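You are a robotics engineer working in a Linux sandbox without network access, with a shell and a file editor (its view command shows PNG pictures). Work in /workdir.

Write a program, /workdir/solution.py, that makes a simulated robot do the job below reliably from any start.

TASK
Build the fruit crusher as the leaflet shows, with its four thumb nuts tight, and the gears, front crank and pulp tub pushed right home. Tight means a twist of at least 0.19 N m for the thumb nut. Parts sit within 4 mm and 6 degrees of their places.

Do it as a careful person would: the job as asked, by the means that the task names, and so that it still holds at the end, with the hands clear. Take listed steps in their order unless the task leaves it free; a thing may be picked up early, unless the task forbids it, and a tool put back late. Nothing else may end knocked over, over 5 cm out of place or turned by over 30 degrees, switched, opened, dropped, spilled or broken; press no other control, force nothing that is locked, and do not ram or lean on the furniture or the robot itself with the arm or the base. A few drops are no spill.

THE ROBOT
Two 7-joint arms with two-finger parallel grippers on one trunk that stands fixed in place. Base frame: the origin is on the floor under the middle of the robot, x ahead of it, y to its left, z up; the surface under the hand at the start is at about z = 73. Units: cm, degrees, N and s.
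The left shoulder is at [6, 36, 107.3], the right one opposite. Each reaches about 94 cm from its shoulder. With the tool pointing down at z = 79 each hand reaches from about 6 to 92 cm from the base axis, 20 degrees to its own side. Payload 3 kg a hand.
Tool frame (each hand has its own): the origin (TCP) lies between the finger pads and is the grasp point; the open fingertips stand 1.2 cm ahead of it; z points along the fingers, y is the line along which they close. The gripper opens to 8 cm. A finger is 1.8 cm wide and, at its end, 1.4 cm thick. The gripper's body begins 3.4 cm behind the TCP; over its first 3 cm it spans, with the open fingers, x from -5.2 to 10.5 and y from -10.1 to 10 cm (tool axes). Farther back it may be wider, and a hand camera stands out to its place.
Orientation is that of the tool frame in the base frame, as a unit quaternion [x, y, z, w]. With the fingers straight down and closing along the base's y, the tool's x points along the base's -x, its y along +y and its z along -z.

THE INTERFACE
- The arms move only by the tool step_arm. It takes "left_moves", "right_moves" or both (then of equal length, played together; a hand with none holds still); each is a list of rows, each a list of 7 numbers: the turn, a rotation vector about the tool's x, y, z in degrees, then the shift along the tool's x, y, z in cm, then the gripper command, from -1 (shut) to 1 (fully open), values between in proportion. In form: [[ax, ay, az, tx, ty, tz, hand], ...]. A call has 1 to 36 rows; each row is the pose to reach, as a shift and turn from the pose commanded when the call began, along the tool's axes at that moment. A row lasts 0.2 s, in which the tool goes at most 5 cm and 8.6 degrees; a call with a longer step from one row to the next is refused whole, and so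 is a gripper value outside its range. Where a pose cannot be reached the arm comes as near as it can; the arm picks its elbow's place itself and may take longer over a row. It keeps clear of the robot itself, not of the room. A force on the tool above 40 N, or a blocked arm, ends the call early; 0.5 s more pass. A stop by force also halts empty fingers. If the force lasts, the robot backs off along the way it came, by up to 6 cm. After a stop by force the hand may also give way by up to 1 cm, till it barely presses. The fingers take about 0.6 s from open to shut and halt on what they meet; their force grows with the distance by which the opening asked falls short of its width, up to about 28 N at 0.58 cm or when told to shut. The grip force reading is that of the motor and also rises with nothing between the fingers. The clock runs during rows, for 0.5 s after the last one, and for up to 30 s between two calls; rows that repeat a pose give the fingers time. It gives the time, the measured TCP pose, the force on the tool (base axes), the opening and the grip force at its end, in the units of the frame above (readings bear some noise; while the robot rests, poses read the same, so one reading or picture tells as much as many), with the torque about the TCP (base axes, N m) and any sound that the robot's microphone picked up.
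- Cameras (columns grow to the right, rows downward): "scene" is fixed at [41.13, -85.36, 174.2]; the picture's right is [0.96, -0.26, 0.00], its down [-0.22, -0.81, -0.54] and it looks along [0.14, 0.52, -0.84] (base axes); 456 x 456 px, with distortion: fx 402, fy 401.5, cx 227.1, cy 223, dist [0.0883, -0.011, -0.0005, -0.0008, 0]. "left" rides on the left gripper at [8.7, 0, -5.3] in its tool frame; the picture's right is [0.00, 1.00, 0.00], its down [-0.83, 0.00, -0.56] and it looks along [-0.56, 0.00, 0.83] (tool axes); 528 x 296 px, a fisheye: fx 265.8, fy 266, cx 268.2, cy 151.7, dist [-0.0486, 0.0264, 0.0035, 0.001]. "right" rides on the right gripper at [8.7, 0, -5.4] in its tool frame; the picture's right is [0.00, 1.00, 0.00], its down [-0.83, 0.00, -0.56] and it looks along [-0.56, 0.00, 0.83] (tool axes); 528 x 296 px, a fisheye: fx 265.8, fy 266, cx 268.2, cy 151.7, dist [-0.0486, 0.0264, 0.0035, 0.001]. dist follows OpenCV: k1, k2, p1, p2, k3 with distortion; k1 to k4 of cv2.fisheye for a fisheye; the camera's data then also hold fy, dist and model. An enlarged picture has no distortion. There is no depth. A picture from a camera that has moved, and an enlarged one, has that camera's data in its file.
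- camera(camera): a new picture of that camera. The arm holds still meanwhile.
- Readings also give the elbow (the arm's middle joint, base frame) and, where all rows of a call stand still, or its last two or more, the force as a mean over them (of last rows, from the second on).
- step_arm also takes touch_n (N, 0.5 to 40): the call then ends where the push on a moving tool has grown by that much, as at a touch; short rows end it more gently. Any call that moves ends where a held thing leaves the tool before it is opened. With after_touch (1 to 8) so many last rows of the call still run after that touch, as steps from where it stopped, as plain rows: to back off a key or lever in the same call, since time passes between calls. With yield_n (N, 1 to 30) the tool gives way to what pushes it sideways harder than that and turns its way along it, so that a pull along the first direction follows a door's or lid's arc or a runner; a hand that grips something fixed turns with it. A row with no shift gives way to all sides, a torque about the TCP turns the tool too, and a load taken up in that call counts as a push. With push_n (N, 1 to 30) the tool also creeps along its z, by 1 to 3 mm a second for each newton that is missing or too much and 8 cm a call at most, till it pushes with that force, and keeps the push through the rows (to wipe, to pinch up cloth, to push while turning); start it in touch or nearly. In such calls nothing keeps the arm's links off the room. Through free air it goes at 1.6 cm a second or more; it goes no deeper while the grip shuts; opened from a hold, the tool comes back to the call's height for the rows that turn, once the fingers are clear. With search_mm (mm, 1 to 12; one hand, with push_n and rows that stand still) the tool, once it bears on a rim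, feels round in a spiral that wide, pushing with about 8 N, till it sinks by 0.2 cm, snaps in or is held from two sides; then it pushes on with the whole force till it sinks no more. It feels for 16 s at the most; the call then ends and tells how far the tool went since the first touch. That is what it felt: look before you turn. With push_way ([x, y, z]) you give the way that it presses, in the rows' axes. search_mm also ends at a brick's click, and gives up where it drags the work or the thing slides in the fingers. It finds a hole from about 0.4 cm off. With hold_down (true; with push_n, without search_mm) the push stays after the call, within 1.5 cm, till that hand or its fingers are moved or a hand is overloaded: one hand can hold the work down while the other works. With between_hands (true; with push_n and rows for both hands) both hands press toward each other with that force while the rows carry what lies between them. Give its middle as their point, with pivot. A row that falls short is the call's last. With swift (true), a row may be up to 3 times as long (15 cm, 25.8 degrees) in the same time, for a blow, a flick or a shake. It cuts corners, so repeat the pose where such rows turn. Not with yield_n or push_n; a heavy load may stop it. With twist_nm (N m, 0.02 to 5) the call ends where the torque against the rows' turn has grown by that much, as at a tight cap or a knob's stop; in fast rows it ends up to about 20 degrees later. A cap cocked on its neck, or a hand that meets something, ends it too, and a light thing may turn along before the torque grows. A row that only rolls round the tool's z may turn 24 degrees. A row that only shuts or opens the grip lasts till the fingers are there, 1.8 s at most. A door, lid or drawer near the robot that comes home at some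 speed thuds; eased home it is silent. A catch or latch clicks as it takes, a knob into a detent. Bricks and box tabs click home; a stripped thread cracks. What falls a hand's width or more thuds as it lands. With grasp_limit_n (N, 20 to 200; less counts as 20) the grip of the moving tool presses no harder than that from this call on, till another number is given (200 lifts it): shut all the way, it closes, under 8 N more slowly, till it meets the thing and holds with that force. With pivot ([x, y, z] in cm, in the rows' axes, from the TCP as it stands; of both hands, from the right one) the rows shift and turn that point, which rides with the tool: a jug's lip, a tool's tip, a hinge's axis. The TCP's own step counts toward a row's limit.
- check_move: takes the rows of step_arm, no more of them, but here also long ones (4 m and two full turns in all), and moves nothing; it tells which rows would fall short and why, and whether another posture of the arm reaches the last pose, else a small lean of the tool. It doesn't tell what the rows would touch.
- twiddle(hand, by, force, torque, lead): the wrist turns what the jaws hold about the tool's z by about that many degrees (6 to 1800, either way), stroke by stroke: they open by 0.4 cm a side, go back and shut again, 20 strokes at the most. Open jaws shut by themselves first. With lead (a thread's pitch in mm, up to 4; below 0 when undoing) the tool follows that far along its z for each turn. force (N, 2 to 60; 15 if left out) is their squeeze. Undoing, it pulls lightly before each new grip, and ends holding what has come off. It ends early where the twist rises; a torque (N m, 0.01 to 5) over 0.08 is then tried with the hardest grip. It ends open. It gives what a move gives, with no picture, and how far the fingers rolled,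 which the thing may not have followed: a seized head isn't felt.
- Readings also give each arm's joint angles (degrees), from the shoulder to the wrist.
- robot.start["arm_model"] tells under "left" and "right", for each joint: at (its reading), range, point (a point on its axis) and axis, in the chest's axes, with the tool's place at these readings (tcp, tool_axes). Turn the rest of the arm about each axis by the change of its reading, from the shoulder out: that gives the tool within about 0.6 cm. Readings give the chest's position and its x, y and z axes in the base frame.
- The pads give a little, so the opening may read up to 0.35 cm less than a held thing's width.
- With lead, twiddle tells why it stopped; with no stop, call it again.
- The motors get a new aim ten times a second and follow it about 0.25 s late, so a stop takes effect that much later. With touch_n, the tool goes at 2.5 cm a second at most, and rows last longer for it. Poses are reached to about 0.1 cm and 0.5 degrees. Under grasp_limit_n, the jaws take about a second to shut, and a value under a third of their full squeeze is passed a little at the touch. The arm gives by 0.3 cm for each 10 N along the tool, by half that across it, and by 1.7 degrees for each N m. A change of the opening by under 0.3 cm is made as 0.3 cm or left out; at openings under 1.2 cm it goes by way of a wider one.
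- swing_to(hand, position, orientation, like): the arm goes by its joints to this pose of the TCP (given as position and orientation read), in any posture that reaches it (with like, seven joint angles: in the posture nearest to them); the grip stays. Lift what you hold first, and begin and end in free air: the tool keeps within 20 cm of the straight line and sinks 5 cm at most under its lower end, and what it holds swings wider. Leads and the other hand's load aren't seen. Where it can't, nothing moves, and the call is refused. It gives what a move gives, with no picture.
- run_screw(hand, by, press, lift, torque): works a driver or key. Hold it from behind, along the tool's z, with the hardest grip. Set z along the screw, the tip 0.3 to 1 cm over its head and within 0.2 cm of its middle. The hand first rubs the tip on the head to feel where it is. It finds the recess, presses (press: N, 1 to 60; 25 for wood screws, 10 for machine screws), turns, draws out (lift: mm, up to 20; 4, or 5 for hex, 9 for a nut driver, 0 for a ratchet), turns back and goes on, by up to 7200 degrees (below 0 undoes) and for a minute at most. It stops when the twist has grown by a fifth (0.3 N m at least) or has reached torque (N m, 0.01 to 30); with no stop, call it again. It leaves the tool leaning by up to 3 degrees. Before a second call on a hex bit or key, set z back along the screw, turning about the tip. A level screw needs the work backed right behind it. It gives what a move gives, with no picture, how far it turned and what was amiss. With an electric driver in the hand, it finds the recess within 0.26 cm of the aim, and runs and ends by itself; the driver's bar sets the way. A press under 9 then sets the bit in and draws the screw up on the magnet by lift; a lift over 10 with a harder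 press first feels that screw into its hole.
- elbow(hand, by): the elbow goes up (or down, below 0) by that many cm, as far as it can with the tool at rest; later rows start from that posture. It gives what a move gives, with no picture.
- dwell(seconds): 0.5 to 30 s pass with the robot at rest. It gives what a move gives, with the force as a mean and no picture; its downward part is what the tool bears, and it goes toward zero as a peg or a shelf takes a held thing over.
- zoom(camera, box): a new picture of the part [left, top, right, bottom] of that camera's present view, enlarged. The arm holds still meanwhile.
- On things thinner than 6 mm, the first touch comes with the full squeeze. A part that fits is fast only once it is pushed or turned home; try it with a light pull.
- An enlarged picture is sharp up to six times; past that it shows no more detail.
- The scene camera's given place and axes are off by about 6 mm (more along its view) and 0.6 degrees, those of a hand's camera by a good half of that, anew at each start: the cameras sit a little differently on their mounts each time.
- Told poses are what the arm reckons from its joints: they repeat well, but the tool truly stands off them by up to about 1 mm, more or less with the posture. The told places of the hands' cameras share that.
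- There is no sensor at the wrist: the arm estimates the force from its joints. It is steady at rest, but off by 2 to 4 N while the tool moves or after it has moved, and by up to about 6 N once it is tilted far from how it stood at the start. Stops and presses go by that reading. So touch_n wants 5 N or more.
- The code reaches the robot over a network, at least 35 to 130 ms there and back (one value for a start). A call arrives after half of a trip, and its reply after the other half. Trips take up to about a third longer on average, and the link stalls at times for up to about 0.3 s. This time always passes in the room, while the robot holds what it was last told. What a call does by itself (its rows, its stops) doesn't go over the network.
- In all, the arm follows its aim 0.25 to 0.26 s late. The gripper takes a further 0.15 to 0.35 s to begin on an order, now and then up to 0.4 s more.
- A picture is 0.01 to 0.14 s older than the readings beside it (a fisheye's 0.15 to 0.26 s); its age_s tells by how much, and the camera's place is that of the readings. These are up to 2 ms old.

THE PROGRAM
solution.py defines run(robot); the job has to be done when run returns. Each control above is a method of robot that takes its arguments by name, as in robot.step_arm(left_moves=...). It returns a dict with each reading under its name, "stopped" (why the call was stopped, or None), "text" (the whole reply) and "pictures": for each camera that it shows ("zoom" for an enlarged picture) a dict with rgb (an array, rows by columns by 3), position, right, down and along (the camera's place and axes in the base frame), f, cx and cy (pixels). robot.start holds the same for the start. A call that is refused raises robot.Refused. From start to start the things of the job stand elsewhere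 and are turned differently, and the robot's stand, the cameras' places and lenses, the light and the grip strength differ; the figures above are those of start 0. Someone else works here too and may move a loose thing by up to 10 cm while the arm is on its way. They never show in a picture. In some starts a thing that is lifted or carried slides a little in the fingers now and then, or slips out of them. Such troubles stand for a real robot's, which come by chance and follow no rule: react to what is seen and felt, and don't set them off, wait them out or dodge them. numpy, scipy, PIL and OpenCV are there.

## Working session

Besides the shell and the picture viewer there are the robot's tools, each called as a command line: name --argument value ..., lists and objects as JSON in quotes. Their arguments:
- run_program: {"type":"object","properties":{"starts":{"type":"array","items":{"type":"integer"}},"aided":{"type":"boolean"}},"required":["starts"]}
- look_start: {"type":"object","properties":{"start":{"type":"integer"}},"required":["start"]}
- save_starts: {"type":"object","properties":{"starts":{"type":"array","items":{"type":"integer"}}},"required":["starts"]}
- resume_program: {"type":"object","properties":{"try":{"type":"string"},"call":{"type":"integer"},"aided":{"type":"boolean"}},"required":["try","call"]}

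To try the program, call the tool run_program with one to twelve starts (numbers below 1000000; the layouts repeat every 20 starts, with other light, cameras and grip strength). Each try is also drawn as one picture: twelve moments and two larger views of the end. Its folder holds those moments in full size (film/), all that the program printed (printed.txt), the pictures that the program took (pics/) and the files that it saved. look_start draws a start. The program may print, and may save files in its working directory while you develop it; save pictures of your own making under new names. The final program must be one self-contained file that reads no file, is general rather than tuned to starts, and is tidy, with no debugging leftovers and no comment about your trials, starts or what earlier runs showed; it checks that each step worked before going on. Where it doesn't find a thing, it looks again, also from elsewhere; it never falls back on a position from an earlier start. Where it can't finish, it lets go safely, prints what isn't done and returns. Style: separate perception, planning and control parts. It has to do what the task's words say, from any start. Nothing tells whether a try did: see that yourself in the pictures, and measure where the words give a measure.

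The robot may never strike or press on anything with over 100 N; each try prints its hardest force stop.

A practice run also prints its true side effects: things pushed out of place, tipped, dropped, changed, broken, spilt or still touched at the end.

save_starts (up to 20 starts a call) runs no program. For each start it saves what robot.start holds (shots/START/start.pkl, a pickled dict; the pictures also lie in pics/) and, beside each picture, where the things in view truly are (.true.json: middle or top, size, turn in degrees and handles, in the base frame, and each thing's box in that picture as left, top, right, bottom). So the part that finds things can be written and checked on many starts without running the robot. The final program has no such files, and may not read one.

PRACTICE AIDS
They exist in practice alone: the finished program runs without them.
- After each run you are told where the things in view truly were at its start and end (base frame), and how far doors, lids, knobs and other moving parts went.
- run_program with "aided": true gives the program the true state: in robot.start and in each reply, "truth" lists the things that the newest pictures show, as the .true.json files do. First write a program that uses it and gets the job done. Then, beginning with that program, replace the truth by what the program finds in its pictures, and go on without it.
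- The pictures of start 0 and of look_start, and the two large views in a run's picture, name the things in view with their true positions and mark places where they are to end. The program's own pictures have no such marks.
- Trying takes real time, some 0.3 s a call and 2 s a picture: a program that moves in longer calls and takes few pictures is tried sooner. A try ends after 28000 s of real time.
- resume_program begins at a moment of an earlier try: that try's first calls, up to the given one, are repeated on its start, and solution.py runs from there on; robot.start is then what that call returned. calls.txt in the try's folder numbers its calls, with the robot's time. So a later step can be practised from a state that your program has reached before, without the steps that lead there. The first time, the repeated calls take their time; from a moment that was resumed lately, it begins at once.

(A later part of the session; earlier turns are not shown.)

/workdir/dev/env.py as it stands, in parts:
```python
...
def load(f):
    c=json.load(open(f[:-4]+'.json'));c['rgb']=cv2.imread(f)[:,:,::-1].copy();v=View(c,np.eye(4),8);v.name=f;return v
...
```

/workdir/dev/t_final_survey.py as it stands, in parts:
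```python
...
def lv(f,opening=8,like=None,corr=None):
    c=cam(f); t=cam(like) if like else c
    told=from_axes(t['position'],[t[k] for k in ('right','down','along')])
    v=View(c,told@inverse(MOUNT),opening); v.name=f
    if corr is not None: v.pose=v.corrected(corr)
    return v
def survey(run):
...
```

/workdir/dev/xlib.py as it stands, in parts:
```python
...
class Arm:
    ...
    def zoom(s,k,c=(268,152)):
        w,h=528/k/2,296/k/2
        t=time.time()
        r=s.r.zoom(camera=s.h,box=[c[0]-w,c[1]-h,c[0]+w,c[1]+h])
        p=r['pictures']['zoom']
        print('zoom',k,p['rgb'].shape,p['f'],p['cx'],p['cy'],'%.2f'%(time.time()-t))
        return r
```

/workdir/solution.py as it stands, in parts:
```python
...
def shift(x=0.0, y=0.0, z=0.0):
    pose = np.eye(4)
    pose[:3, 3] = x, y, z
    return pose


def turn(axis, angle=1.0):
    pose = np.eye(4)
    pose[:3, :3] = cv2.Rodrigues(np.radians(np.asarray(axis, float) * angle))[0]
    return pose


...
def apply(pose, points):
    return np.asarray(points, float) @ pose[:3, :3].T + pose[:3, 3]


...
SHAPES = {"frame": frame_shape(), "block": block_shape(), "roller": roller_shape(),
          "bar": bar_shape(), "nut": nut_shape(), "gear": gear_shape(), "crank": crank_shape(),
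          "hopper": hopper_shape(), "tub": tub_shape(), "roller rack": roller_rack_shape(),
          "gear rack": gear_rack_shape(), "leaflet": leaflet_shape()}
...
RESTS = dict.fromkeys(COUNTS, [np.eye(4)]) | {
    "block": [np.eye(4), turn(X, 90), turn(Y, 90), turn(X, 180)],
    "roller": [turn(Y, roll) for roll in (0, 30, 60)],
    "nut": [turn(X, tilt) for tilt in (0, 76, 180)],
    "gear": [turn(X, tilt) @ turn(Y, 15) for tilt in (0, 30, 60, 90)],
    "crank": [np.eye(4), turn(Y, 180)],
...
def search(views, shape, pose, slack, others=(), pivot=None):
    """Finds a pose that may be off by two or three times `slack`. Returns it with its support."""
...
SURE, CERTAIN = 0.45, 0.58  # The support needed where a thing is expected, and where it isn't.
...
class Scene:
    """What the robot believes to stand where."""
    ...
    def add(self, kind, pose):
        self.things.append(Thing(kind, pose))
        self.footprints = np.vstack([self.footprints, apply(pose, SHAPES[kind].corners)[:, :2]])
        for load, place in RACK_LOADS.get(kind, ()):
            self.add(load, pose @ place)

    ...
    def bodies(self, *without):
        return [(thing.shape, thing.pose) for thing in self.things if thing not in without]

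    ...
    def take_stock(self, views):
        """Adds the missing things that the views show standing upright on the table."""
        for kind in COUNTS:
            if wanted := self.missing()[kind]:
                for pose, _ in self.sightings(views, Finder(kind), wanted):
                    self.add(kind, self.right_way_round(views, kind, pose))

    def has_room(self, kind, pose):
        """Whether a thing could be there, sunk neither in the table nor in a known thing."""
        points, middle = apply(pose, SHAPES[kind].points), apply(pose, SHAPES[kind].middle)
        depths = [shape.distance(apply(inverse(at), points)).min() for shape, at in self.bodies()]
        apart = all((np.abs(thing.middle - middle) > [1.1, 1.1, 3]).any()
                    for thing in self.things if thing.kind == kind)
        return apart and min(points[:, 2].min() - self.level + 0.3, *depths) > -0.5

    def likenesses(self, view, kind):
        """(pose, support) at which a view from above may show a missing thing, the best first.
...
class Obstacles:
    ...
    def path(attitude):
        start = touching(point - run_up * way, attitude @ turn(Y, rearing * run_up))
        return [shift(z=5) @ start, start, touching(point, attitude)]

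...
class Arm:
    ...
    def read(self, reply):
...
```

View /workdir/view/a.png

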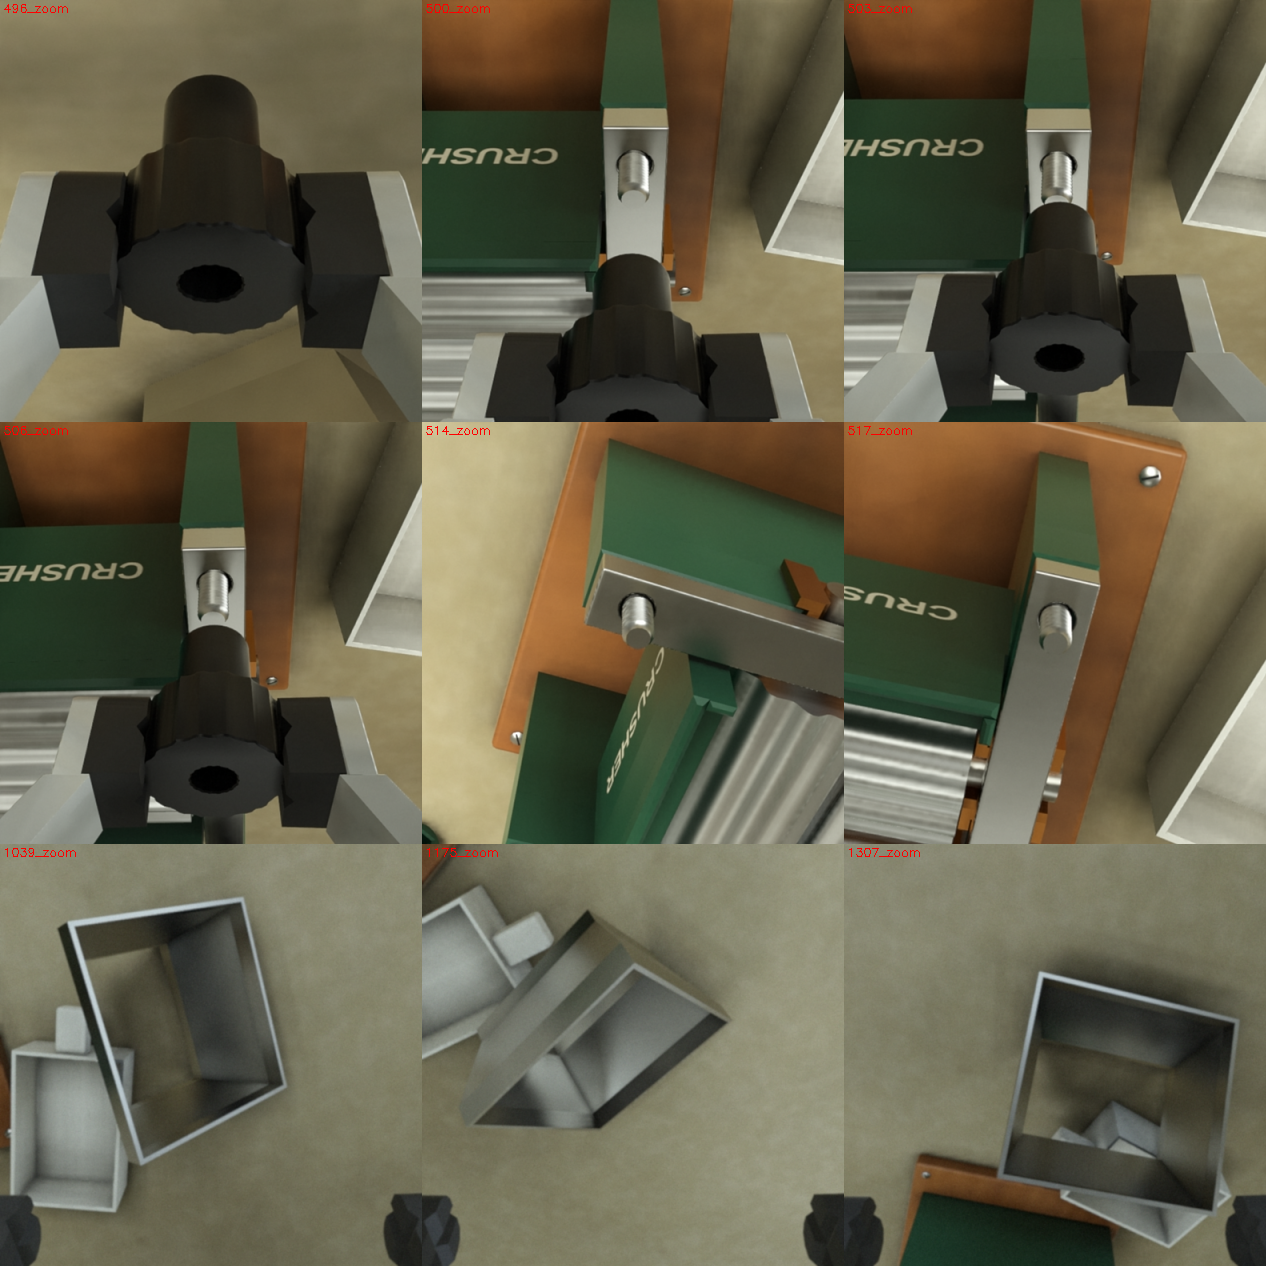

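```bash
cd /workdir && python3 - <<'EOF'
import glob,re,numpy as np
# duration of the descent before each first twiddle of a nut, all tidy runs
D=[]
for d in sorted(glob.glob('runs/0[5-7]*_start*')):
    try: L=[l.split() for l in open(d+'/calls.txt')]
    except: continue
    for i,w in enumerate(L):
        if w[3]=='twiddle' and i>4 and L[i-2][3]=='step_arm' and L[i-3][3] in('zoom','step_arm') and L[i-4][3]!='twiddle' and L[i-2][3]!='twiddle' and any(L[i-k][3]=='zoom' for k in (3,4)):
            D.append((round(float(L[i-1][1])-float(L[i-2][1]),1), round(float(w[1])-float(L[i-1][1])), d[5:], w[0]))
D.sort(); print(len(D)); print(D[:22]); print(np.percentile([d[0] for d in D],[1,5,25,50,75,95,99]))
print(sorted(D,key=lambda d:d[1])[:10])
EOF
grep -n "def start_nut" -A14 src/*.py | cut -d- -f3-; for f in runs/04[18]_start*/log.txt runs/04[18]_start*/printed.txt; do [ -f $f ] && grep -h -B1 -iE "twid" $f | grep slide; done | head -5; ls runs/048_start257; cat dev/lg.sh; grep -nE "^.*STUD_TOP" solution.py | head -3
```

```text
424
[(2.5, 63, '063_start322', '407'), (2.6, 64, '069_start339', '391'), (2.7, 63, '058_start296', '467'), (2.8, 61, '051_start282', '390'), (2.8, 61, '058_start294', '415'), (2.8, 64, '073_start358', '533'), (2.8, 67, '073_start350', '381'), (2.9, 61, '061_start312', '452'), (2.9, 61, '066_start315', '393'), (2.9, 61, '066_start331', '418'), (2.9, 61, '076_start348', '396'), (2.9, 62, '058_start293', '368'), (2.9, 62, '062_start323', '389'), (2.9, 63, '054_start287', '677'), (2.9, 63, '058_start293', '430'), (2.9, 63, '064_start327', '456'), (2.9, 63, '076_start353', '494'), (2.9, 64, '050_start273', '347'), (2.9, 64, '061_start301', '346'), (2.9, 64, '061_start303', '361'), (2.9, 65, '066_start316', '397'), (2.9, 66, '066_start319', '455')]
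[2.8   2.9   3.3   3.5   3.9   4.485 4.7  ]
[(3.2, 24, '076_start377', '458'), (3.6, 59, '073_start347', '500'), (4.2, 60, '058_start299', '431'), (2.8, 61, '051_start282', '390'), (2.8, 61, '058_start294', '415'), (2.9, 61, '061_start312', '452'), (2.9, 61, '066_start315', '393'), (2.9, 61, '066_start331', '418'), (2.9, 61, '076_start348', '396'), (3.0, 61, '050_start274', '433')]
src/60_job.py:134:    def start_nut(self, entry):
        """Sets a nut on its stud. The jaws stay shut on it."""
        self.fetch("nut", [shift(z=2.4) @ entry, entry])
        self.line_up(shift(z=0.9) @ entry, entry[:3, 3] - Z, 5)
        slip = to_twist(self.grasp @ self.grip.pose)
        if abs(slip[0]) > 0.25 or abs(slip[2]) > 0.5 or abs(slip[4]) > 4:
            raise Setback("the nut sits askew in the fingers")
        self.slide(shift(z=0.3) @ entry)
        self.slide(shift(z=-1.4) @ entry, speed=0.4, touch=6)
        nut, self.load = self.load, None
        nut.fitted, nut.pose = True, self.arm.tool @ self.grasp
        return nut

    def fit_nut(self, end, side):
        seat = shift(end * STUD_X, side * WALL_Y, WALL_TOP + 2.6)
[354 878s] slide [-0.01  0.04  0.69 -0.11 -0.13 -0.2 ] stopped in row 15 (right hand): the force on the tool changed by as much as was asked; the commanded pose now lies on the row's line, as far along as the tool got
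[386 1139s] slide [ 0.08  0.    0.62  0.1  -0.03  0.06] stopped in row 16 (right hand): the force on the tool changed by as much as was asked; the commanded pose now lies on the row's line, as far along as the tool got
[438 1417s] slide [ 0.03  0.03  1.06  0.24 -0.15  0.11] stopped in row 13 (right hand): the force on the tool changed by as much as was asked; the commanded pose now lies on the row's line, as far along as the tool got
[329 777s] slide [ 0.04 -0.03  0.67 -0.15 -0.23 -0.21] stopped in row 20 (right hand): the force on the tool changed by as much as was asked; the commanded pose now lies on the row's line, as far along as the tool got
[364 1033s] slide [ 0.   -0.05  1.1   0.38  0.12 -0.08] stopped in row 13 (left hand): the force on the tool changed by as much as was asked; the commanded pose now lies on the row's line, as far along as the tool got
calls.txt
film.png
log.txt
o0081.jpg
o0088.jpg
o0092.jpg
o0095.jpg
o0102.jpg
o0108.jpg
o0115.jpg
o0119.jpg
o0122.jpg
o0129.jpg
o0133.jpg
o0140.jpg
o0148.jpg
o0155.jpg
o0162.jpg
o0166.jpg
o0169.jpg
o0176.jpg
o0182.jpg
o0189.jpg
o0197.jpg
o0203.jpg
o0210.jpg
o0214.jpg
o0217.jpg
o0224.jpg
o0228.jpg
o0235.jpg
o0239.jpg
o0242.jpg
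o0251.jpg
o0254.jpg
o0261.jpg
o0266.jpg
o0269.jpg
o0277.jpg
o0280.jpg
o0286.jpg
o0291.jpg
o0294.jpg
o0301.jpg
o0308.jpg
o0311.jpg
o0317.jpg
o0325.jpg
o0332.jpg
o0338.jpg
o0345.jpg
o0351.jpg
o0357.jpg
o0363.jpg
o0366.jpg
o0373.jpg
o0376.jpg
o0383.jpg
o0387.jpg
o0390.jpg
o0403.jpg
o0409.jpg
o0416.jpg
o0420.jpg
o0429.jpg
o0434.jpg
o0441.jpg
o0445.jpg
o0448.jpg
o0451.jpg
o0464.jpg
o0467.jpg
o0474.jpg
o0478.jpg
o0481.jpg
o0494.jpg
o0500.jpg
o0507.jpg
o0517.jpg
o0526.jpg
o0529.jpg
o0536.jpg
o0543.jpg
o0546.jpg
o0555.jpg
o0561.jpg
o0568.jpg
o0580.jpg
o0589.jpg
o0592.jpg
o0599.jpg
o0607.jpg
o0613.jpg
o0620.jpg
o0624.jpg
o0627.jpg
o0642.jpg
o0645.jpg
o0649.jpg
o0653.jpg
o0656.jpg
o0663.jpg
o0667.jpg
o0670.jpg
o0677.jpg
o0685.jpg
o0688.jpg
o0691.jpg
o0694.jpg
o0701.jpg
o0705.jpg
o0708.jpg
o0715.jpg
o0723.jpg
o0726.jpg
o0729.jpg
o0735.jpg
o0739.jpg
o0742.jpg
o0750.jpg
o0758.jpg
o0767.jpg
o0775.jpg
o0780.jpg
o0786.jpg
o0790.jpg
o0793.jpg
o0800.jpg
o0810.jpg
o0814.jpg
o0820.jpg
o0824.jpg
o0827.jpg
o0830.jpg
o0844.jpg
printed.txt
shown.pkl
solution.py
state_00_0.pkl
state_01_75.pkl
state_02_102.pkl
state_03_129.pkl
state_04_176.pkl
state_05_224.pkl
state_06_251.pkl
state_07_277.pkl
state_08_301.pkl
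state_09_373.pkl
state_10_403.pkl
state_11_464.pkl
state_12_494.pkl
state_13_642.pkl
state_14_685.pkl
state_15_723.pkl
state_16_758.pkl
state_17_775.pkl
state_18_810.pkl
views.pkl
#!/bin/bash
# lg.sh [run] : compact log (no dwell/zoom, no joints)
r=$(ls -d /workdir/runs/${1}* | tail -1)
grep -v -e '\. dwell' -e '\. zoom' -e 'T stopped in row' $r/log.txt | sed -E 's/ j \[[^]]*\]//; s/ +/ /g; s/\[ /[/g; s/^\[([0-9]+) [0-9]+s\]/\1/; s/\. step_arm/./; s/; the commanded pose.*//; s/the force on the tool changed by as much as was asked/TOUCH/; s/ M \[[^]]*\]//' | cut -c1-${2:-330}
205:BOARD_TOP, NOTCH_FLOOR, WALL_TOP, SEAT_TOP, STUD_TOP, RIM_TOP = 1.6, 9.9, 12.5, 14.5, 14.9, 15.2
230:            solids.append(lathe((0.385, WALL_TOP), (0.385, STUD_TOP - 0.09), (0.295, STUD_TOP),
2446:            entry = shift(z=STUD_TOP - WALL_TOP) @ seat
```

```bash
cd /workdir && grep -n "^RESTS" -B3 -A22 solution.py; grep -n "def likenesses" -A48 solution.py; grep -n "def make_out" -A45 solution.py; grep -n "def seek" -A48 solution.py; grep -n "def examine" -A30 solution.py
```

```text
379-COUNTS = {"leaflet": 1, "roller rack": 1, "gear rack": 1, "hopper": 1, "tub": 1, "bar": 2,
380-          "crank": 1, "block": 4, "nut": 4, "roller": 2, "gear": 2}
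381-# The attitudes in which a thing may come to lie after a fall.
382:RESTS = dict.fromkeys(COUNTS, [np.eye(4)]) | {
383-    "block": [np.eye(4), turn(X, 90), turn(Y, 90), turn(X, 180)],
384-    "roller": [turn(Y, roll) for roll in (0, 30, 60)],
385-    "nut": [turn(X, tilt) for tilt in (0, 76, 180)],
386-    "gear": [turn(X, tilt) @ turn(Y, 15) for tilt in (0, 30, 60, 90)],
387-    "crank": [np.eye(4), turn(Y, 180)],
388-    "hopper": [np.eye(4), turn(X, 65.7), turn(Y, 77.7), turn(X, 180)],
389-    "tub": [turn(X, tilt) for tilt in (0, 90, 180, 270)] + [turn(Y, 90)]}
390-POINTING_DOWN = turn(Y, 180)
391-
392-
393-def hand_bodies(tool, opening):
394-    """The hand as (shape, pose) pairs."""
395-    return [(FINGER, tool @ shift(y=opening / 2)),
396-            (FINGER, tool @ turn(Z, 180) @ shift(y=opening / 2)), (PALM, tool), (WRIST, tool)]
397-
398-
399-# ======================================================================================
400-# Perception
401-# ======================================================================================
402-
403-class View:
404-    """An undistorted picture from a hand camera, with the tool's pose and opening at the time.
927:    def likenesses(self, view, kind):
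928-        """(pose, support) at which a view from above may show a missing thing, the best first.
929-
930-        It may lie any way up, on the table, on something low or back in its rack.
931-        """
932-        known, shape = self.bodies(), SHAPES[kind]
933-        heights = (0, BOARD_TOP, 2 * BOARD_TOP) if shape.radius < 4 else (0, BOARD_TOP)
934-        found = [result for attitude in RESTS[kind] for finder in [Finder(kind, attitude)]
935-                 for height in heights for result in finder.find(view, self.level + height, known, 3)]
936-        slots = [rack.pose @ place for rack in self.things
937-                 for load, place in RACK_LOADS.get(rack.kind, ()) if load == kind]
938-        found += [search([view], shape, slot, [0.1, 0.5, 0.1, 1, 12, 1], known, slot) for slot in slots]
939-        found = [(pose, rating) for pose, rating in found
940-                 if rating > 0.25 and view.exposure(shape, pose, known) > 0.3
941-                 and (outside_by(self.ground, pose[:3, 3]) < 0
942-                      or on_table(view, shape, pose, self.level, known))]
943-        return sorted(found, key=lambda result: -result[1])
944-
945-    def make_out(self, views, kind):
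946-        """Adds a missing thing if close views, the first of them from above, agree on it."""
947-        known, shape = self.bodies(), SHAPES[kind]
948-        slack = [0.25, 0.25, 0.5] + [min(6, 20 / shape.radius)] * 3
949-        results = []
950-        for pose, _ in self.likenesses(views[0], kind)[:8]:
951-            pivot = shift(*apply(pose, shape.middle))
952-            for yaw in range(0, 360, 90 if kind == "block" else 180):
953-                turned = pivot @ turn(Z, yaw) @ inverse(pivot) @ pose
954-                results.append(search(views, shape, turned, slack, known, pivot))
955-        for pose, rating in sorted(results, key=lambda result: -result[1]):
956-            if (rating > CERTAIN and self.has_room(kind, pose)
957-                    and max(view.exposure(shape, pose, known) for view in views) > 0.4):
958-                self.add(kind, self.right_way_round(views, kind, pose))
959-                return
960-
961-
962-# ======================================================================================
963-# Planning
964-# ======================================================================================
965-
966-FOREARM_RADIUS, BERTH, SHOULDER_BERTH = 5.5, 2.5, 13
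967-
968-
969-class Kinematics:
970-    """One arm's joints, for telling beforehand which poses it reaches with room to spare."""
971-
972-    def __init__(self, model, chest):
973-        self.at = np.array(model["at"], float)
974-        self.low, self.high = np.array(model["range"], float).T
975-        self.points = apply(chest, model["point"])
945:    def make_out(self, views, kind):
946-        """Adds a missing thing if close views, the first of them from above, agree on it."""
947-        known, shape = self.bodies(), SHAPES[kind]
948-        slack = [0.25, 0.25, 0.5] + [min(6, 20 / shape.radius)] * 3
949-        results = []
950-        for pose, _ in self.likenesses(views[0], kind)[:8]:
951-            pivot = shift(*apply(pose, shape.middle))
952-            for yaw in range(0, 360, 90 if kind == "block" else 180):
953-                turned = pivot @ turn(Z, yaw) @ inverse(pivot) @ pose
954-                results.append(search(views, shape, turned, slack, known, pivot))
955-        for pose, rating in sorted(results, key=lambda result: -result[1]):
956-            if (rating > CERTAIN and self.has_room(kind, pose)
957-                    and max(view.exposure(shape, pose, known) for view in views) > 0.4):
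958-                self.add(kind, self.right_way_round(views, kind, pose))
959-                return
960-
961-
962-# ======================================================================================
963-# Planning
964-# ======================================================================================
965-
966-FOREARM_RADIUS, BERTH, SHOULDER_BERTH = 5.5, 2.5, 13
967-
968-
969-class Kinematics:
970-    """One arm's joints, for telling beforehand which poses it reaches with room to spare."""
971-
972-    def __init__(self, model, chest):
973-        self.at = np.array(model["at"], float)
974-        self.low, self.high = np.array(model["range"], float).T
975-        self.points = apply(chest, model["point"])
976-        self.axes = unit(np.array(model["axis"]) @ chest[:3, :3].T)
977-        tool = shift(*model["tcp"])
978-        tool[:3, :3] = Rotation.from_matrix(np.array(model["tool_axes"]).T).as_matrix()
979-        self.tool = chest @ tool
980-        self.shoulder = self.points[0]
981-
982-    def forward(self, joints):
983-        """Tool poses, and each joint's point and axis, for rows of joint angles."""
984-        chain = np.tile(np.eye(4), (len(joints), 1, 1))
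985-        points, axes = [], []
986-        for point, axis, angles in zip(self.points, self.axes, np.radians(joints - self.at).T):
987-            points.append(chain[:, :3, :3] @ point + chain[:, :3, 3])
988-            axes.append(chain[:, :3, :3] @ axis)
989-            link = np.tile(np.eye(4), (len(joints), 1, 1))
990-            link[:, :3, :3] = Rotation.from_rotvec(np.outer(angles, axis)).as_matrix()
2074:    def seek(self):
2075-        """Looks for the things that the scene lacks, and checks on those that they may have knocked."""
2076-        scene, views = self.scene, filter(None, self.search_views())
2077-        checked, leads, examined = [], [], collections.defaultdict(list)
2078-
2079-        def follow_up(least):
2080-            for rating, kind, place in sorted(leads, key=lambda lead: -lead[0]):
2081-                if (rating > least and kind in scene.missing() and len(examined[kind]) < 16
2082-                        and all(np.linalg.norm((place - other)[:2]) > 3 for other in examined[kind])):
2083-                    examined[kind].append(place)
2084-                    self.examine(kind, place)
2085-
2086-        while scene.missing() and (view := next(views, None)):
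2087-            for thing in scene.loose(*PINCHES):
2088-                in_full_view = view.exposure(thing.shape, thing.pose, scene.bodies(thing)) > 0.8
2089-                if in_full_view and thing not in checked:
2090-                    checked.append(thing)
2091-                    self.locate(thing, view)
2092-            leads += [(rating, kind, apply(pose, SHAPES[kind].middle)) for kind in scene.missing()
2093-                      for pose, rating in scene.likenesses(view, kind) if scene.has_room(kind, pose)]
2094-            follow_up(0.5)
2095-        follow_up(0)
2096-        if missing := scene.missing():
2097-            raise Missing(f"no {' and no '.join(missing)} can be found")
2098-
2099-    def locate(self, thing, view=None):
2100-        """Measures a loose thing from close by. Tells whether it is still there."""
2101-        view = view or self.arm.picture(thing.middle, thing.shape.radius + 1.5)
2102-        swivel = min(4, np.degrees(0.2 / thing.shape.radius))
2103-        slack = [0.25, 0.25, 0.06, 0.2, 3 if thing.kind in ("roller", "gear") else 0.2, swivel]
2104-        pivot = shift(*thing.middle) @ turn(Z, heading(thing.pose[:3, 1]) - 90)
2105-        pose, rating = search([view], thing.shape, thing.pose, slack, self.scene.bodies(thing), pivot)
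2106-        thing.pose = pose
2107-        if rating < SURE:
2108-            self.lose(thing)
2109-        return rating >= SURE
2110-
2111-    def measure_frame(self, view, *without):
2112-        """Takes the frame's pose from a view, so that the arm's own errors drop out."""
2113-        scene = self.scene
2114-        scene.move_frame(self.frames[self.arm])
2115-        pivot = shift(*self.arm.tool[:3, 3])
2116-        pose, rating = search([view], SHAPES["frame"], scene.frame, [0.07] * 3 + [0.1] * 3,
2117-                              scene.bodies(scene.things[0], *without), pivot)
2118-        if rating > 0.35:
2119-            scene.move_frame(pose)
2120-
2121-    def measure_load(self, view):
2122-        """Takes from a view how the load sits between the pads. A crank's hub can roll there."""
2064:    def examine(self, kind, place):
2065-        """Looks closely, from above and from two sides, at what may be a missing thing."""
2066-        self.use_near(place)
2067-        radius = SHAPES[kind].radius + 3.5
2068-        bearing = self.arm.kinematics.bearing(place)
2069-        views = [self.look(place, max(26, 2.2 * radius), radius, bearing + swing, lean)
2070-                 for swing, lean in ((0, 34), (60, 5), (-60, 5))]
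2071-        if any(views):
2072-            self.scene.make_out(list(filter(None, views)), kind)
2073-
2074-    def seek(self):
2075-        """Looks for the things that the scene lacks, and checks on those that they may have knocked."""
2076-        scene, views = self.scene, filter(None, self.search_views())
2077-        checked, leads, examined = [], [], collections.defaultdict(list)
2078-
2079-        def follow_up(least):
2080-            for rating, kind, place in sorted(leads, key=lambda lead: -lead[0]):
2081-                if (rating > least and kind in scene.missing() and len(examined[kind]) < 16
2082-                        and all(np.linalg.norm((place - other)[:2]) > 3 for other in examined[kind])):
2083-                    examined[kind].append(place)
2084-                    self.examine(kind, place)
2085-
2086-        while scene.missing() and (view := next(views, None)):
2087-            for thing in scene.loose(*PINCHES):
2088-                in_full_view = view.exposure(thing.shape, thing.pose, scene.bodies(thing)) > 0.8
2089-                if in_full_view and thing not in checked:
2090-                    checked.append(thing)
2091-                    self.locate(thing, view)
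2092-            leads += [(rating, kind, apply(pose, SHAPES[kind].middle)) for kind in scene.missing()
2093-                      for pose, rating in scene.likenesses(view, kind) if scene.has_room(kind, pose)]
2094-            follow_up(0.5)
```

```bash
cd /workdir && cat dev/t_final_survey.py | head -40; sed -n 403,425p solution.py; grep -n "^class Finder" -A22 solution.py; grep -n "def has_room" -A14 solution.py; grep -n "def add" -A12 solution.py; grep -n "^class Scene" -A14 solution.py; nproc
```

```text
"""Replays the survey of a tidy-build run offline from its pictures."""
exec(open('/workdir/dev/env.py').read())
def finalviews(run):
    run=glob.glob(f'/workdir/runs/{run}*')[0]
    return sorted(glob.glob(run+'/pics/*_zoom.png'),key=lambda f:int(f.split('/')[-1].split('_')[0]))
MOUNT=from_axes([8.7,0,-5.35],[[0,1,0],[-0.829,0,-0.559],[-0.559,0,0.829]])
def cam(f):
    c=json.load(open(f[:-4]+'.json'));c['rgb']=cv2.imread(f)[:,:,::-1].copy();return c
def lv(f,opening=8,like=None,corr=None):
    c=cam(f); t=cam(like) if like else c
    told=from_axes(t['position'],[t[k] for k in ('right','down','along')])
    v=View(c,told@inverse(MOUNT),opening); v.name=f
    if corr is not None: v.pose=v.corrected(corr)
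    return v
def survey(run):
    F=finalviews(run); k=int(F[0].split('start')[1].split('/')[0])%20
    fs=[json.load(open(f[:-4]+'.json'))['f'] for f in F[:40]]
    pads=[i for i in range(len(fs)-1) if 425<fs[i]<452 and 715<fs[i+1]<765][:2]
    views=[];frames=[];corrs=[]
    for i,n in zip(pads,(6,5)):
        fv=[lv(f) for f,x in zip(F[i-3:i],fs[i-3:i]) if x>540]
        c,fr=calibrate(fv,[lv(F[i],6.5),lv(F[i+1],2.0)],shift(*FRAMES[k],73))
        frames.append(fr);corrs.append(c)
        views+=[lv(f,corr=c) for f,x in zip(F[i+2:i+2+n],fs[i+2:i+2+n]) if 460<x<485]
    sc=Scene(); sc.add('frame',frames[1]); sc.level=np.mean([f[2,3] for f in frames])
    return sc,views,corrs,k
if __name__=='__main__':
    def note(*a):
        if a[1]=='tub': print(*a)
    sc,views,corrs,k=survey(sys.argv[1]); print(corrs,to_twist(sc.frame))
    sc.take_stock(views)
    t=[t for t in sc.things if t.kind=='tub'][0]; print(to_twist(t.pose),heading(t.pose[:3,0]),[x for x in truth(k) if x[0]=='tub'])
    ims=[]
    for v in views:
        if v.exposure(t.shape,t.pose,sc.bodies(t))>.3:
            print(v.name,[round(fit([v],t.shape,t.pose@turn(Z,y),ON_TABLE/2,sc.bodies(t),reaches=(4,2))[1],2) for y in (0,180)])
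            ims.append(draw(v,[(t.shape,t.pose)]))
    tile(ims[:4],2,'/workdir/view/a.png')
class View:
    """An undistorted picture from a hand camera, with the tool's pose and opening at the time.

    `told` is the camera's given pose and `pose` the one in use.
    """

    def __init__(self, picture, tool, opening):
        self.rgb = np.asarray(picture["rgb"])
        self.focal = float(picture["f"])
        self.centre = np.array([picture["cx"], picture["cy"]], float)
        self.size = np.array(self.rgb.shape[1::-1])
        self.told = from_axes(picture["position"], [picture[k] for k in ("right", "down", "along")])
        self.pose, self.tool, self.opening = self.told, tool, opening
        self.screens = hand_bodies(tool, opening)[:3]
        tone = np.sqrt(self.rgb.astype(np.float32) + 8) * 16
        self.tone = cv2.GaussianBlur(tone, (0, 0), 0.8)

    def corrected(self, offset):
        """The camera's pose if it sits off its given mount by this twist, in the tool's axes."""
        return nudged(self.told, (np.reshape(offset, (2, 3)) @ self.tool[:3, :3].T).ravel())

    @property
    def eye(self):
716:class Finder:
717-    """Finds things of one kind that rest on a level surface in a given attitude."""
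718-
719-    def __init__(self, kind, attitude=np.eye(4)):
720-        self.kind, self.colour = kind, COLOURS.get(kind, "pale")
721-        self.shape = SHAPES[kind]
722-        if kind in RACK_LOADS:
723-            loads = [apply(pose, solid) for load, pose in RACK_LOADS[kind]
724-                     for solid in SHAPES[load].solids]
725-            self.shape = Shape(self.shape.solids + loads, step=0.5)
726-        self.rest = shift(z=-apply(attitude, self.shape.corners)[:, 2].min()) @ attitude
727-        above = apply(inverse(self.rest), [0, 0, 50])
728-        self.index = thinned(self.shape.outline(above), 140)
729-        middles = np.array([solid.mean(axis=0) for solid in self.shape.solids])
730-        spots = np.vstack([(solid + middle) / 2 for solid, middle in zip(self.shape.solids, middles)])
731-        self.spots = apply(self.rest, spots[thinned(np.arange(len(spots)), 30)])
732-        lines = self.shape.lines[~self.shape.hides(above, self.shape.lines.mean(axis=1))]
733-        lines = apply(self.rest, lines)
734-        lines = lines[np.abs(lines[:, 0, 2] - lines[:, 1, 2]) < 0.05]
735-        lines = lines[np.argsort(-np.linalg.norm(lines[:, 0] - lines[:, 1], axis=1)
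736-                                 - 0.01 * lines[:, 0, 2], kind="stable")]
737-        self.lines = distinct(lines.reshape(-1, 6), 0.25, 10).reshape(-1, 2, 3)
738-        self.round = kind == "nut" and abs(attitude[2, 2]) > 0.99
919:    def has_room(self, kind, pose):
920-        """Whether a thing could be there, sunk neither in the table nor in a known thing."""
921-        points, middle = apply(pose, SHAPES[kind].points), apply(pose, SHAPES[kind].middle)
922-        depths = [shape.distance(apply(inverse(at), points)).min() for shape, at in self.bodies()]
923-        apart = all((np.abs(thing.middle - middle) > [1.1, 1.1, 3]).any()
924-                    for thing in self.things if thing.kind == kind)
925-        return apart and min(points[:, 2].min() - self.level + 0.3, *depths) > -0.5
926-
927-    def likenesses(self, view, kind):
928-        """(pose, support) at which a view from above may show a missing thing, the best first.
929-
930-        It may lie any way up, on the table, on something low or back in its rack.
931-        """
932-        known, shape = self.bodies(), SHAPES[kind]
933-        heights = (0, BOARD_TOP, 2 * BOARD_TOP) if shape.radius < 4 else (0, BOARD_TOP)
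845:    def add(self, kind, pose):
846-        self.things.append(Thing(kind, pose))
847-        self.footprints = np.vstack([self.footprints, apply(pose, SHAPES[kind].corners)[:, :2]])
848-        for load, place in RACK_LOADS.get(kind, ()):
849-            self.add(load, pose @ place)
850-
851-    def move_frame(self, pose):
852-        """Takes a fresh measure of the frame; all that is fitted goes with it."""
853-        change = pose @ inverse(self.frame)
854-        for thing in self.things:
855-            if thing.fitted:
856-                thing.pose = from_twist(to_twist(change @ thing.pose))
857-
828:class Scene:
829-    """What the robot believes to stand where."""
830-
831-    def __init__(self):
832-        self.level = TABLE_Z
833-        self.things = []
834-        self.footprints = np.zeros((0, 2))
835-
836-    @property
837-    def frame(self):
838-        return self.things[0].pose
839-
840-    @property
841-    def ground(self):
842-        """The part of the table that is known to be there, since things have stood round it."""
2
```

```bash
cd /workdir && cat > dev/t_tilt.py <<'EOF'
__name__='x'
exec(open('/workdir/dev/t_final_survey.py').read())
import time,pickle,os
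if os.path.exists('/tmp/t351.pkl'): corrs,things,level=pickle.load(open('/tmp/t351.pkl','rb'))
else:
    sc,views,corrs,k=survey('076_start351'); sc.take_stock(views)
    things=[(t.kind,t.pose) for t in sc.things]; level=sc.level
    pickle.dump((corrs,things,level),open('/tmp/t351.pkl','wb'))
def scene():
    sc=Scene(); sc.level=level
    for kind,pose in things:
        if kind=='tub':
            m=apply(pose,SHAPES['tub'].middle); pose=shift(1.4,-3.3)@shift(*m)@turn(Z,-20)@shift(*-m)@pose
        if kind in('frame','tub','leaflet'): sc.add(kind,pose)
        else: sc.footprints=np.vstack([sc.footprints,apply(pose,SHAPES[kind].corners)[:,:2]])
    return sc
P='/workdir/runs/076_start351/pics/%d_zoom.png'
sets=[[lv(P%n,corr=corrs[0]) for n in (a,a+3,a+6)] for a in (1039,1058,1172)]
print([np.round(v.eye) for v in sets[0]], corrs)
base=list(RESTS['hopper'])
for name,extra in (('25',[turn(X,25),turn(Y,25)]),('15,30',[turn(a,t) for a in (X,Y) for t in (15,30)])):
    RESTS['hopper']=base+extra
    for views in sets[:2]:
        sc=scene(); t0=time.time(); shape=SHAPES['hopper']; known=sc.bodies()
        L=sc.likenesses(views[0],'hopper')[:8]
        print(name,'leads',[(np.round(apply(p,shape.middle),1).tolist(),round(float(np.degrees(np.arccos(p[2,2])))),round(r,2)) for p,r in L],round(time.time()-t0))
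        for slack in ([0.25,0.25,0.5]+[20/shape.radius]*3,[0.6,0.6,0.8,6,6,4]):
            res=[search(views,shape,p,slack,known,shift(*apply(p,shape.middle))) for p,_ in L]
            p,r=max(res,key=lambda x:x[1])
            print('   slack',np.round(slack,1),np.round([x[1] for x in res],2),np.round(apply(p,shape.middle),1),np.round(p[:3,2],2),sc.has_room('hopper',p),round(time.time()-t0),flush=True)
        if r>CERTAIN: pickle.dump(p,open('/tmp/h351.pkl','wb'))
print(CERTAIN)
EOF
(python3 dev/t_tilt.py > /tmp/tilt.log 2>&1 &) ; cat > dev/probe_nut.py <<'EOF'
import numpy as np
def run(robot):
    def tell(tag, r):
        print(tag, r["time"], repr(r["stopped"]), r.get("fingers rolled"), r.get("strokes"))
        for s in ("left", "right"):
            if r[f"{s}_position"][2] < 100:
                print("  ", s, r[f"{s}_position"], r[f"{s}_orientation"], r[f"{s}_force"], r[f"{s}_gripper_width"], r[f"{s}_grasp_force"], r[f"{s}_joint angles"])
    r = robot.start
    side = min(("left", "right"), key=lambda k: r[f"{k}_position"][2])
    def look():
        tell("rest", robot.dwell(seconds=0.5))
        z = robot.zoom(camera=side, box=[188, 190, 348, 206])
        print("  ", [t for t in z.get("truth", []) if "nut" in t.get("name", "")])
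    tell("start", r); look()
    r = robot.twiddle(hand=side, by=1260, force=18, torque=0.34, lead=1.5)
    tell("twiddle", r); print(r["text"].split("chest axes")[1]); look()
EOF
cp dev/probe_nut.py solution.py
```

```text
(no output)
```

resume_program --try "076_start377" --call 457 --aided true

```text
start 377: the program ran to its end; ended at 1129 s after 5 calls; force stops 0; side effects: none; picture: runs/077_start377/film.png
truly, at the start (base frame, cm): bearing block middle [65.4, 14.9, 74.3], turned 103.0 degrees; bearing block middle [76.0, 13.7, 74.3], turned -37.0 degrees; bearing block middle [61.7, -14.3, 74.3], turned -71.0 degrees; bearing block middle [69.5, 26.8, 74.3], turned -63.0 degrees; fluted roller middle [76.4, -47.6, 76.6], turned 13.0 degrees; gear middle [62.4, -52.0, 77.1], turned -7.0 degrees; keeper bar middle [79.8, -29.5, 73.5], turned -90.0 degrees; fluted roller middle [84.6, -45.8, 76.6], turned -168.0 degrees; gear middle [61.7, -57.3, 77.1], turned -7.0 degrees; keeper bar middle [55.5, -12.0, 73.5], turned 10.0 degrees; crank middle [62.4, -38.3, 74.1], turned -37.0 degrees; hopper middle [90.2, 21.7, 76.9], turned -61.0 degrees; pulp tub middle [71.0, 3.2, 75.5], turned -103.0 degrees; thumb nut middle [59.7, 22.6, 74.6], turned -92.0 degrees; thumb nut middle [55.2, 17.2, 74.6], turned -89.0 degrees; thumb nut middle [68.3, 21.1, 74.6], turned -120.0 degrees
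truly, at the end (base frame, cm): bearing block middle [77.6, -9.4, 84.2], turned 90.0 degrees; bearing block middle [77.6, -20.7, 84.2], turned -90.0 degrees; bearing block middle [72.4, -20.7, 84.2], turned -90.0 degrees; bearing block middle [72.4, -9.4, 84.2], turned -90.0 degrees; fluted roller middle [77.6, -16.7, 84.5], turned 0.0 degrees; gear middle [62.4, -52.0, 77.1], turned -7.0 degrees; keeper bar middle [75.0, -20.7, 86.0], turned -90.0 degrees; fluted roller middle [72.4, -16.7, 84.5], turned 0.0 degrees; gear middle [61.7, -57.3, 77.1], turned -7.0 degrees; keeper bar middle [75.0, -9.4, 86.0], turned 90.0 degrees; crank middle [62.4, -38.3, 74.1], turned -37.0 degrees; hopper middle [90.2, 21.7, 76.9], turned -61.0 degrees; pulp tub middle [71.0, 3.2, 75.5], turned -103.0 degrees; thumb nut middle [83.5, -9.4, 88.1], turned -95.0 degrees; thumb nut middle [55.2, 17.2, 74.6], turned -89.0 degrees; thumb nut middle [66.5, -9.4, 88.5], turned 175.0 degrees
start 1061.3 "stopped in row 13 (left hand): the force on the tool changed by as much as was asked; the commanded pose now lies on the row's line, as far along as the tool got" None None
   left [66.3, -9.43, 90.78] [0.014, 1.0, 0.001, 0.008] [-0.2, -0.8, -0.6] 2.47 20.0 [22.6, 49.5, 21.6, 71.0, -19.1, 62.2, 44.4]
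rest 1062.4 None None None
   left [66.27, -9.43, 90.87] [0.013, 1.0, -0.002, 0.006] [1.1, 1.2, -0.7] 2.47 20.1 [22.4, 49.4, 21.8, 71.2, -18.8, 62.1, 44.3]
   [{'name': 'thumb nut', 'centre': [83.5, -9.4, 88.1], 'size': [2.7, 2.7, 3.2], 'yaw': -95.0, 'tilt': 0, 'foot_top_z': [86.5, 89.7]}, {'name': 'thumb nut', 'centre': [55.2, 17.2, 74.6], 'size': [2.7, 2.7, 3.2], 'yaw': -89.0, 'tilt': 0, 'foot_top_z': [73.0, 76.2]}, {'name': 'thumb nut', 'centre': [66.4, -9.4, 89.4], 'size': [2.7, 2.7, 3.2], 'yaw': -113.0, 'tilt': 1, 'foot_top_z': [87.7, 91.0]}]
twiddle 1127.8 None 1150.0 7
   left [66.51, -9.5, 90.7] [0.807, -0.591, 0.002, 0.003] [0.5, -0.6, -0.4] 3.86 0.0 [11.0, 56.5, 41.6, 68.2, -36.3, 67.7, -199.9]
: [[1.0, 0.0, 0.0], [0.0, 1.0, 0.0], [0.0, 0.0, 1.0]]
fingers rolled: 1150.0
strokes: 7
rest 1128.9 None None None
   left [66.51, -9.5, 90.69] [0.807, -0.591, 0.002, 0.003] [0.5, -0.6, -0.2] 3.86 0.2 [11.0, 56.5, 41.6, 68.2, -36.3, 67.7, -199.9]
   [{'name': 'thumb nut', 'centre': [83.5, -9.4, 88.1], 'size': [2.7, 2.7, 3.2], 'yaw': -95.0, 'tilt': 0, 'foot_top_z': [86.5, 89.7]}, {'name': 'thumb nut', 'centre': [55.2, 17.2, 74.6], 'size': [2.7, 2.7, 3.2], 'yaw': -89.0, 'tilt': 0, 'foot_top_z': [73.0, 76.2]}, {'name': 'thumb nut', 'centre': [66.5, -9.4, 88.5], 'size': [2.7, 2.7, 3.2], 'yaw': 175.0, 'tilt': 0, 'foot_top_z': [86.9, 90.1]}]
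```

```bash
cd /workdir && cp dev/final_9.py solution.py && cat runs/077*/printed.txt | cut -c1-700; echo; cat /tmp/tilt.log | cut -c1-420; ls runs/077*/pics
```

```text
start 1061.3 "stopped in row 13 (left hand): the force on the tool changed by as much as was asked; the commanded pose now lies on the row's line, as far along as the tool got" None None
   left [66.3, -9.43, 90.78] [0.014, 1.0, 0.001, 0.008] [-0.2, -0.8, -0.6] 2.47 20.0 [22.6, 49.5, 21.6, 71.0, -19.1, 62.2, 44.4]
rest 1062.4 None None None
   left [66.27, -9.43, 90.87] [0.013, 1.0, -0.002, 0.006] [1.1, 1.2, -0.7] 2.47 20.1 [22.4, 49.4, 21.8, 71.2, -18.8, 62.1, 44.3]
   [{'name': 'thumb nut', 'centre': [83.5, -9.4, 88.1], 'size': [2.7, 2.7, 3.2], 'yaw': -95.0, 'tilt': 0, 'foot_top_z': [86.5, 89.7]}, {'name': 'thumb nut', 'centre': [55.2, 17.2, 74.6], 'size': [2.7, 2.7, 3.2], 'yaw': -89.0, 'tilt': 0, 'foot_top_z': [73.0, 76.2]}, {'name': 'thumb nut', 'centre': [66.4, -9.4, 89.4], 'size': [2.7, 2.7, 3.2], 'yaw': -113.0, 'tilt': 1, 'foot_top_z': [87.7, 91.0]}]
twiddle 1127.8 None 1150.0 7
   left [66.51, -9.5, 90.7] [0.807, -0.591, 0.002, 0.003] [0.5, -0.6, -0.4] 3.86 0.0 [11.0, 56.5, 41.6, 68.2, -36.3, 67.7, -199.9]
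: [[1.0, 0.0, 0.0], [0.0, 1.0, 0.0], [0.0, 0.0, 1.0]]
fingers rolled: 1150.0
strokes: 7
rest 1128.9 None None None
   left [66.51, -9.5, 90.69] [0.807, -0.591, 0.002, 0.003] [0.5, -0.6, -0.2] 3.86 0.2 [11.0, 56.5, 41.6, 68.2, -36.3, 67.7, -199.9]
   [{'name': 'thumb nut', 'centre': [83.5, -9.4, 88.1], 'size': [2.7, 2.7, 3.2], 'yaw': -95.0, 'tilt': 0, 'foot_top_z': [86.5, 89.7]}, {'name': 'thumb nut', 'centre': [55.2, 17.2, 74.6], 'size': [2.7, 2.7, 3.2], 'yaw': -89.0, 'tilt': 0, 'foot_top_z': [73.0, 76.2]}, {'name': 'thumb nut', 'centre': [66.5, -9.4, 88.5], 'size': [2.7, 2.7, 3.2], 'yaw': 175.0, 'tilt': 0, 'foot_top_z': [86.9, 90.1]}]

[array([ 61.,  24., 112.]), array([ 55.,  12., 109.]), array([ 62.,  37., 109.])] [array([-0.70294618,  0.30129174,  0.60095077,  0.64336235, -0.68592564,  0.1937634 ]), array([ 0.16448694, -0.0309046 , -0.05969983, -0.38769295, -0.48608594, -0.13610341])]
25 leads [([70.1, 10.6, 80.0], 66, np.float64(0.41)), ([71.2, 9.6, 78.4], 66, np.float64(0.41)), ([62.6, 19.4, 81.4], 78, np.float64(0.4)), ([61.5, 20.2, 81.5], 78, np.float64(0.4)), ([64.0, 20.2, 81.4], 78, np.float64(0.39)), ([69.3, 10.9, 80.0], 66, np.float64(0.38)), ([69.7, 11.8, 78.4], 180, np.float64(0.36)), ([63.1, 19.4, 79.8], 78, np.float64(0.36))] 3
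   slack [0.2 0.2 0.5 1.8 1.8 1.8] [0.25 0.24 0.19 0.14 0.17 0.24 0.23 0.22] [69.6 10.6 79.3] [-0.28 -0.86  0.42] True 6
   slack [0.6 0.6 0.8 6.  6.  4. ] [0.25 0.32 0.17 0.18 0.21 0.24 0.27 0.21] [70.9  8.5 77.8] [-0.28 -0.82  0.5 ] False 9
25 leads [([69.0, 10.5, 76.8], 180, np.float64(0.39)), ([58.8, 6.9, 78.5], 66, np.float64(0.39)), ([66.1, 7.1, 80.1], 25, np.float64(0.34)), ([63.7, 17.6, 80.0], 25, np.float64(0.34)), ([62.6, 20.7, 78.8], 180, np.float64(0.32)), ([63.7, 21.2, 78.3], 25, np.float64(0.32)), ([62.4, 20.3, 77.1], 180, np.float64(0.31)), ([63.9, 19.8, 78.5], 66, np.float64(0.31))] 3
   slack [0.2 0.2 0.5 1.8 1.8 1.8] [0.38 0.25 0.21 0.24 0.21 0.25 0.19 0.25] [69.3 10.1 75.5] [-0.02  0.01 -1.  ] False 6
   slack [0.6 0.6 0.8 6.  6.  4. ] [0.34 0.27 0.21 0.28 0.21 0.34 0.21 0.25] [63.4 19.8 77.5] [-0.03  0.59  0.81] False 9
15,30 leads [([63.7, 19.0, 78.3], 30, np.float64(0.41)), ([70.1, 10.6, 80.0], 66, np.float64(0.41)), ([71.2, 9.6, 78.4], 66, np.float64(0.41)), ([62.6, 19.4, 81.4], 78, np.float64(0.4)), ([61.5, 20.2, 81.5], 78, np.float64(0.4)), ([64.0, 20.2, 81.4], 78, np.float64(0.39)), ([69.3, 10.9, 80.0], 66, np.float64(0.38)), ([63.7, 20.6, 78.3], 30, np.float64(0.38))] 4
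   slack [0.2 0.2 0.5 1.8 1.8 1.8] [0.34 0.25 0.24 0.19 0.14 0.17 0.24 0.31] [63.7 19.3 78.1] [-0.02  0.54  0.84] True 7
   slack [0.6 0.6 0.8 6.  6.  4. ] [0.32 0.25 0.32 0.17 0.18 0.21 0.24 0.33] [63.6 19.4 78.4] [-0.03  0.58  0.82] True 9
15,30 leads [([63.7, 18.1, 78.6], 30, np.float64(0.42)), ([69.0, 10.5, 76.8], 180, np.float64(0.39)), ([58.8, 6.9, 78.5], 66, np.float64(0.39)), ([63.8, 18.0, 80.0], 30, np.float64(0.37)), ([63.4, 21.1, 81.1], 30, np.float64(0.35)), ([63.7, 20.7, 78.5], 29, np.float64(0.35)), ([62.6, 20.7, 78.8], 180, np.float64(0.32)), ([63.3, 21.0, 79.4], 30, np.float64(0.32))] 5
   slack [0.2 0.2 0.5 1.8 1.8 1.8] [0.26 0.38 0.25 0.27 0.24 0.27 0.21 0.24] [69.3 10.1 75.5] [-0.02  0.01 -1.  ] False 7
   slack [0.6 0.6 0.8 6.  6.  4. ] [0.29 0.34 0.27 0.33 0.34 0.32 0.21 0.34] [62.9 19.9 79.2] [-0.01  0.63  0.78] True 10
0.58
511_zoom.json
511_zoom.png
515_zoom.json
515_zoom.png
```

```bash
cd /workdir && pkill -f t_tilt.py; cmp solution.py dev/final_9.py && echo same
```

```text
same
```

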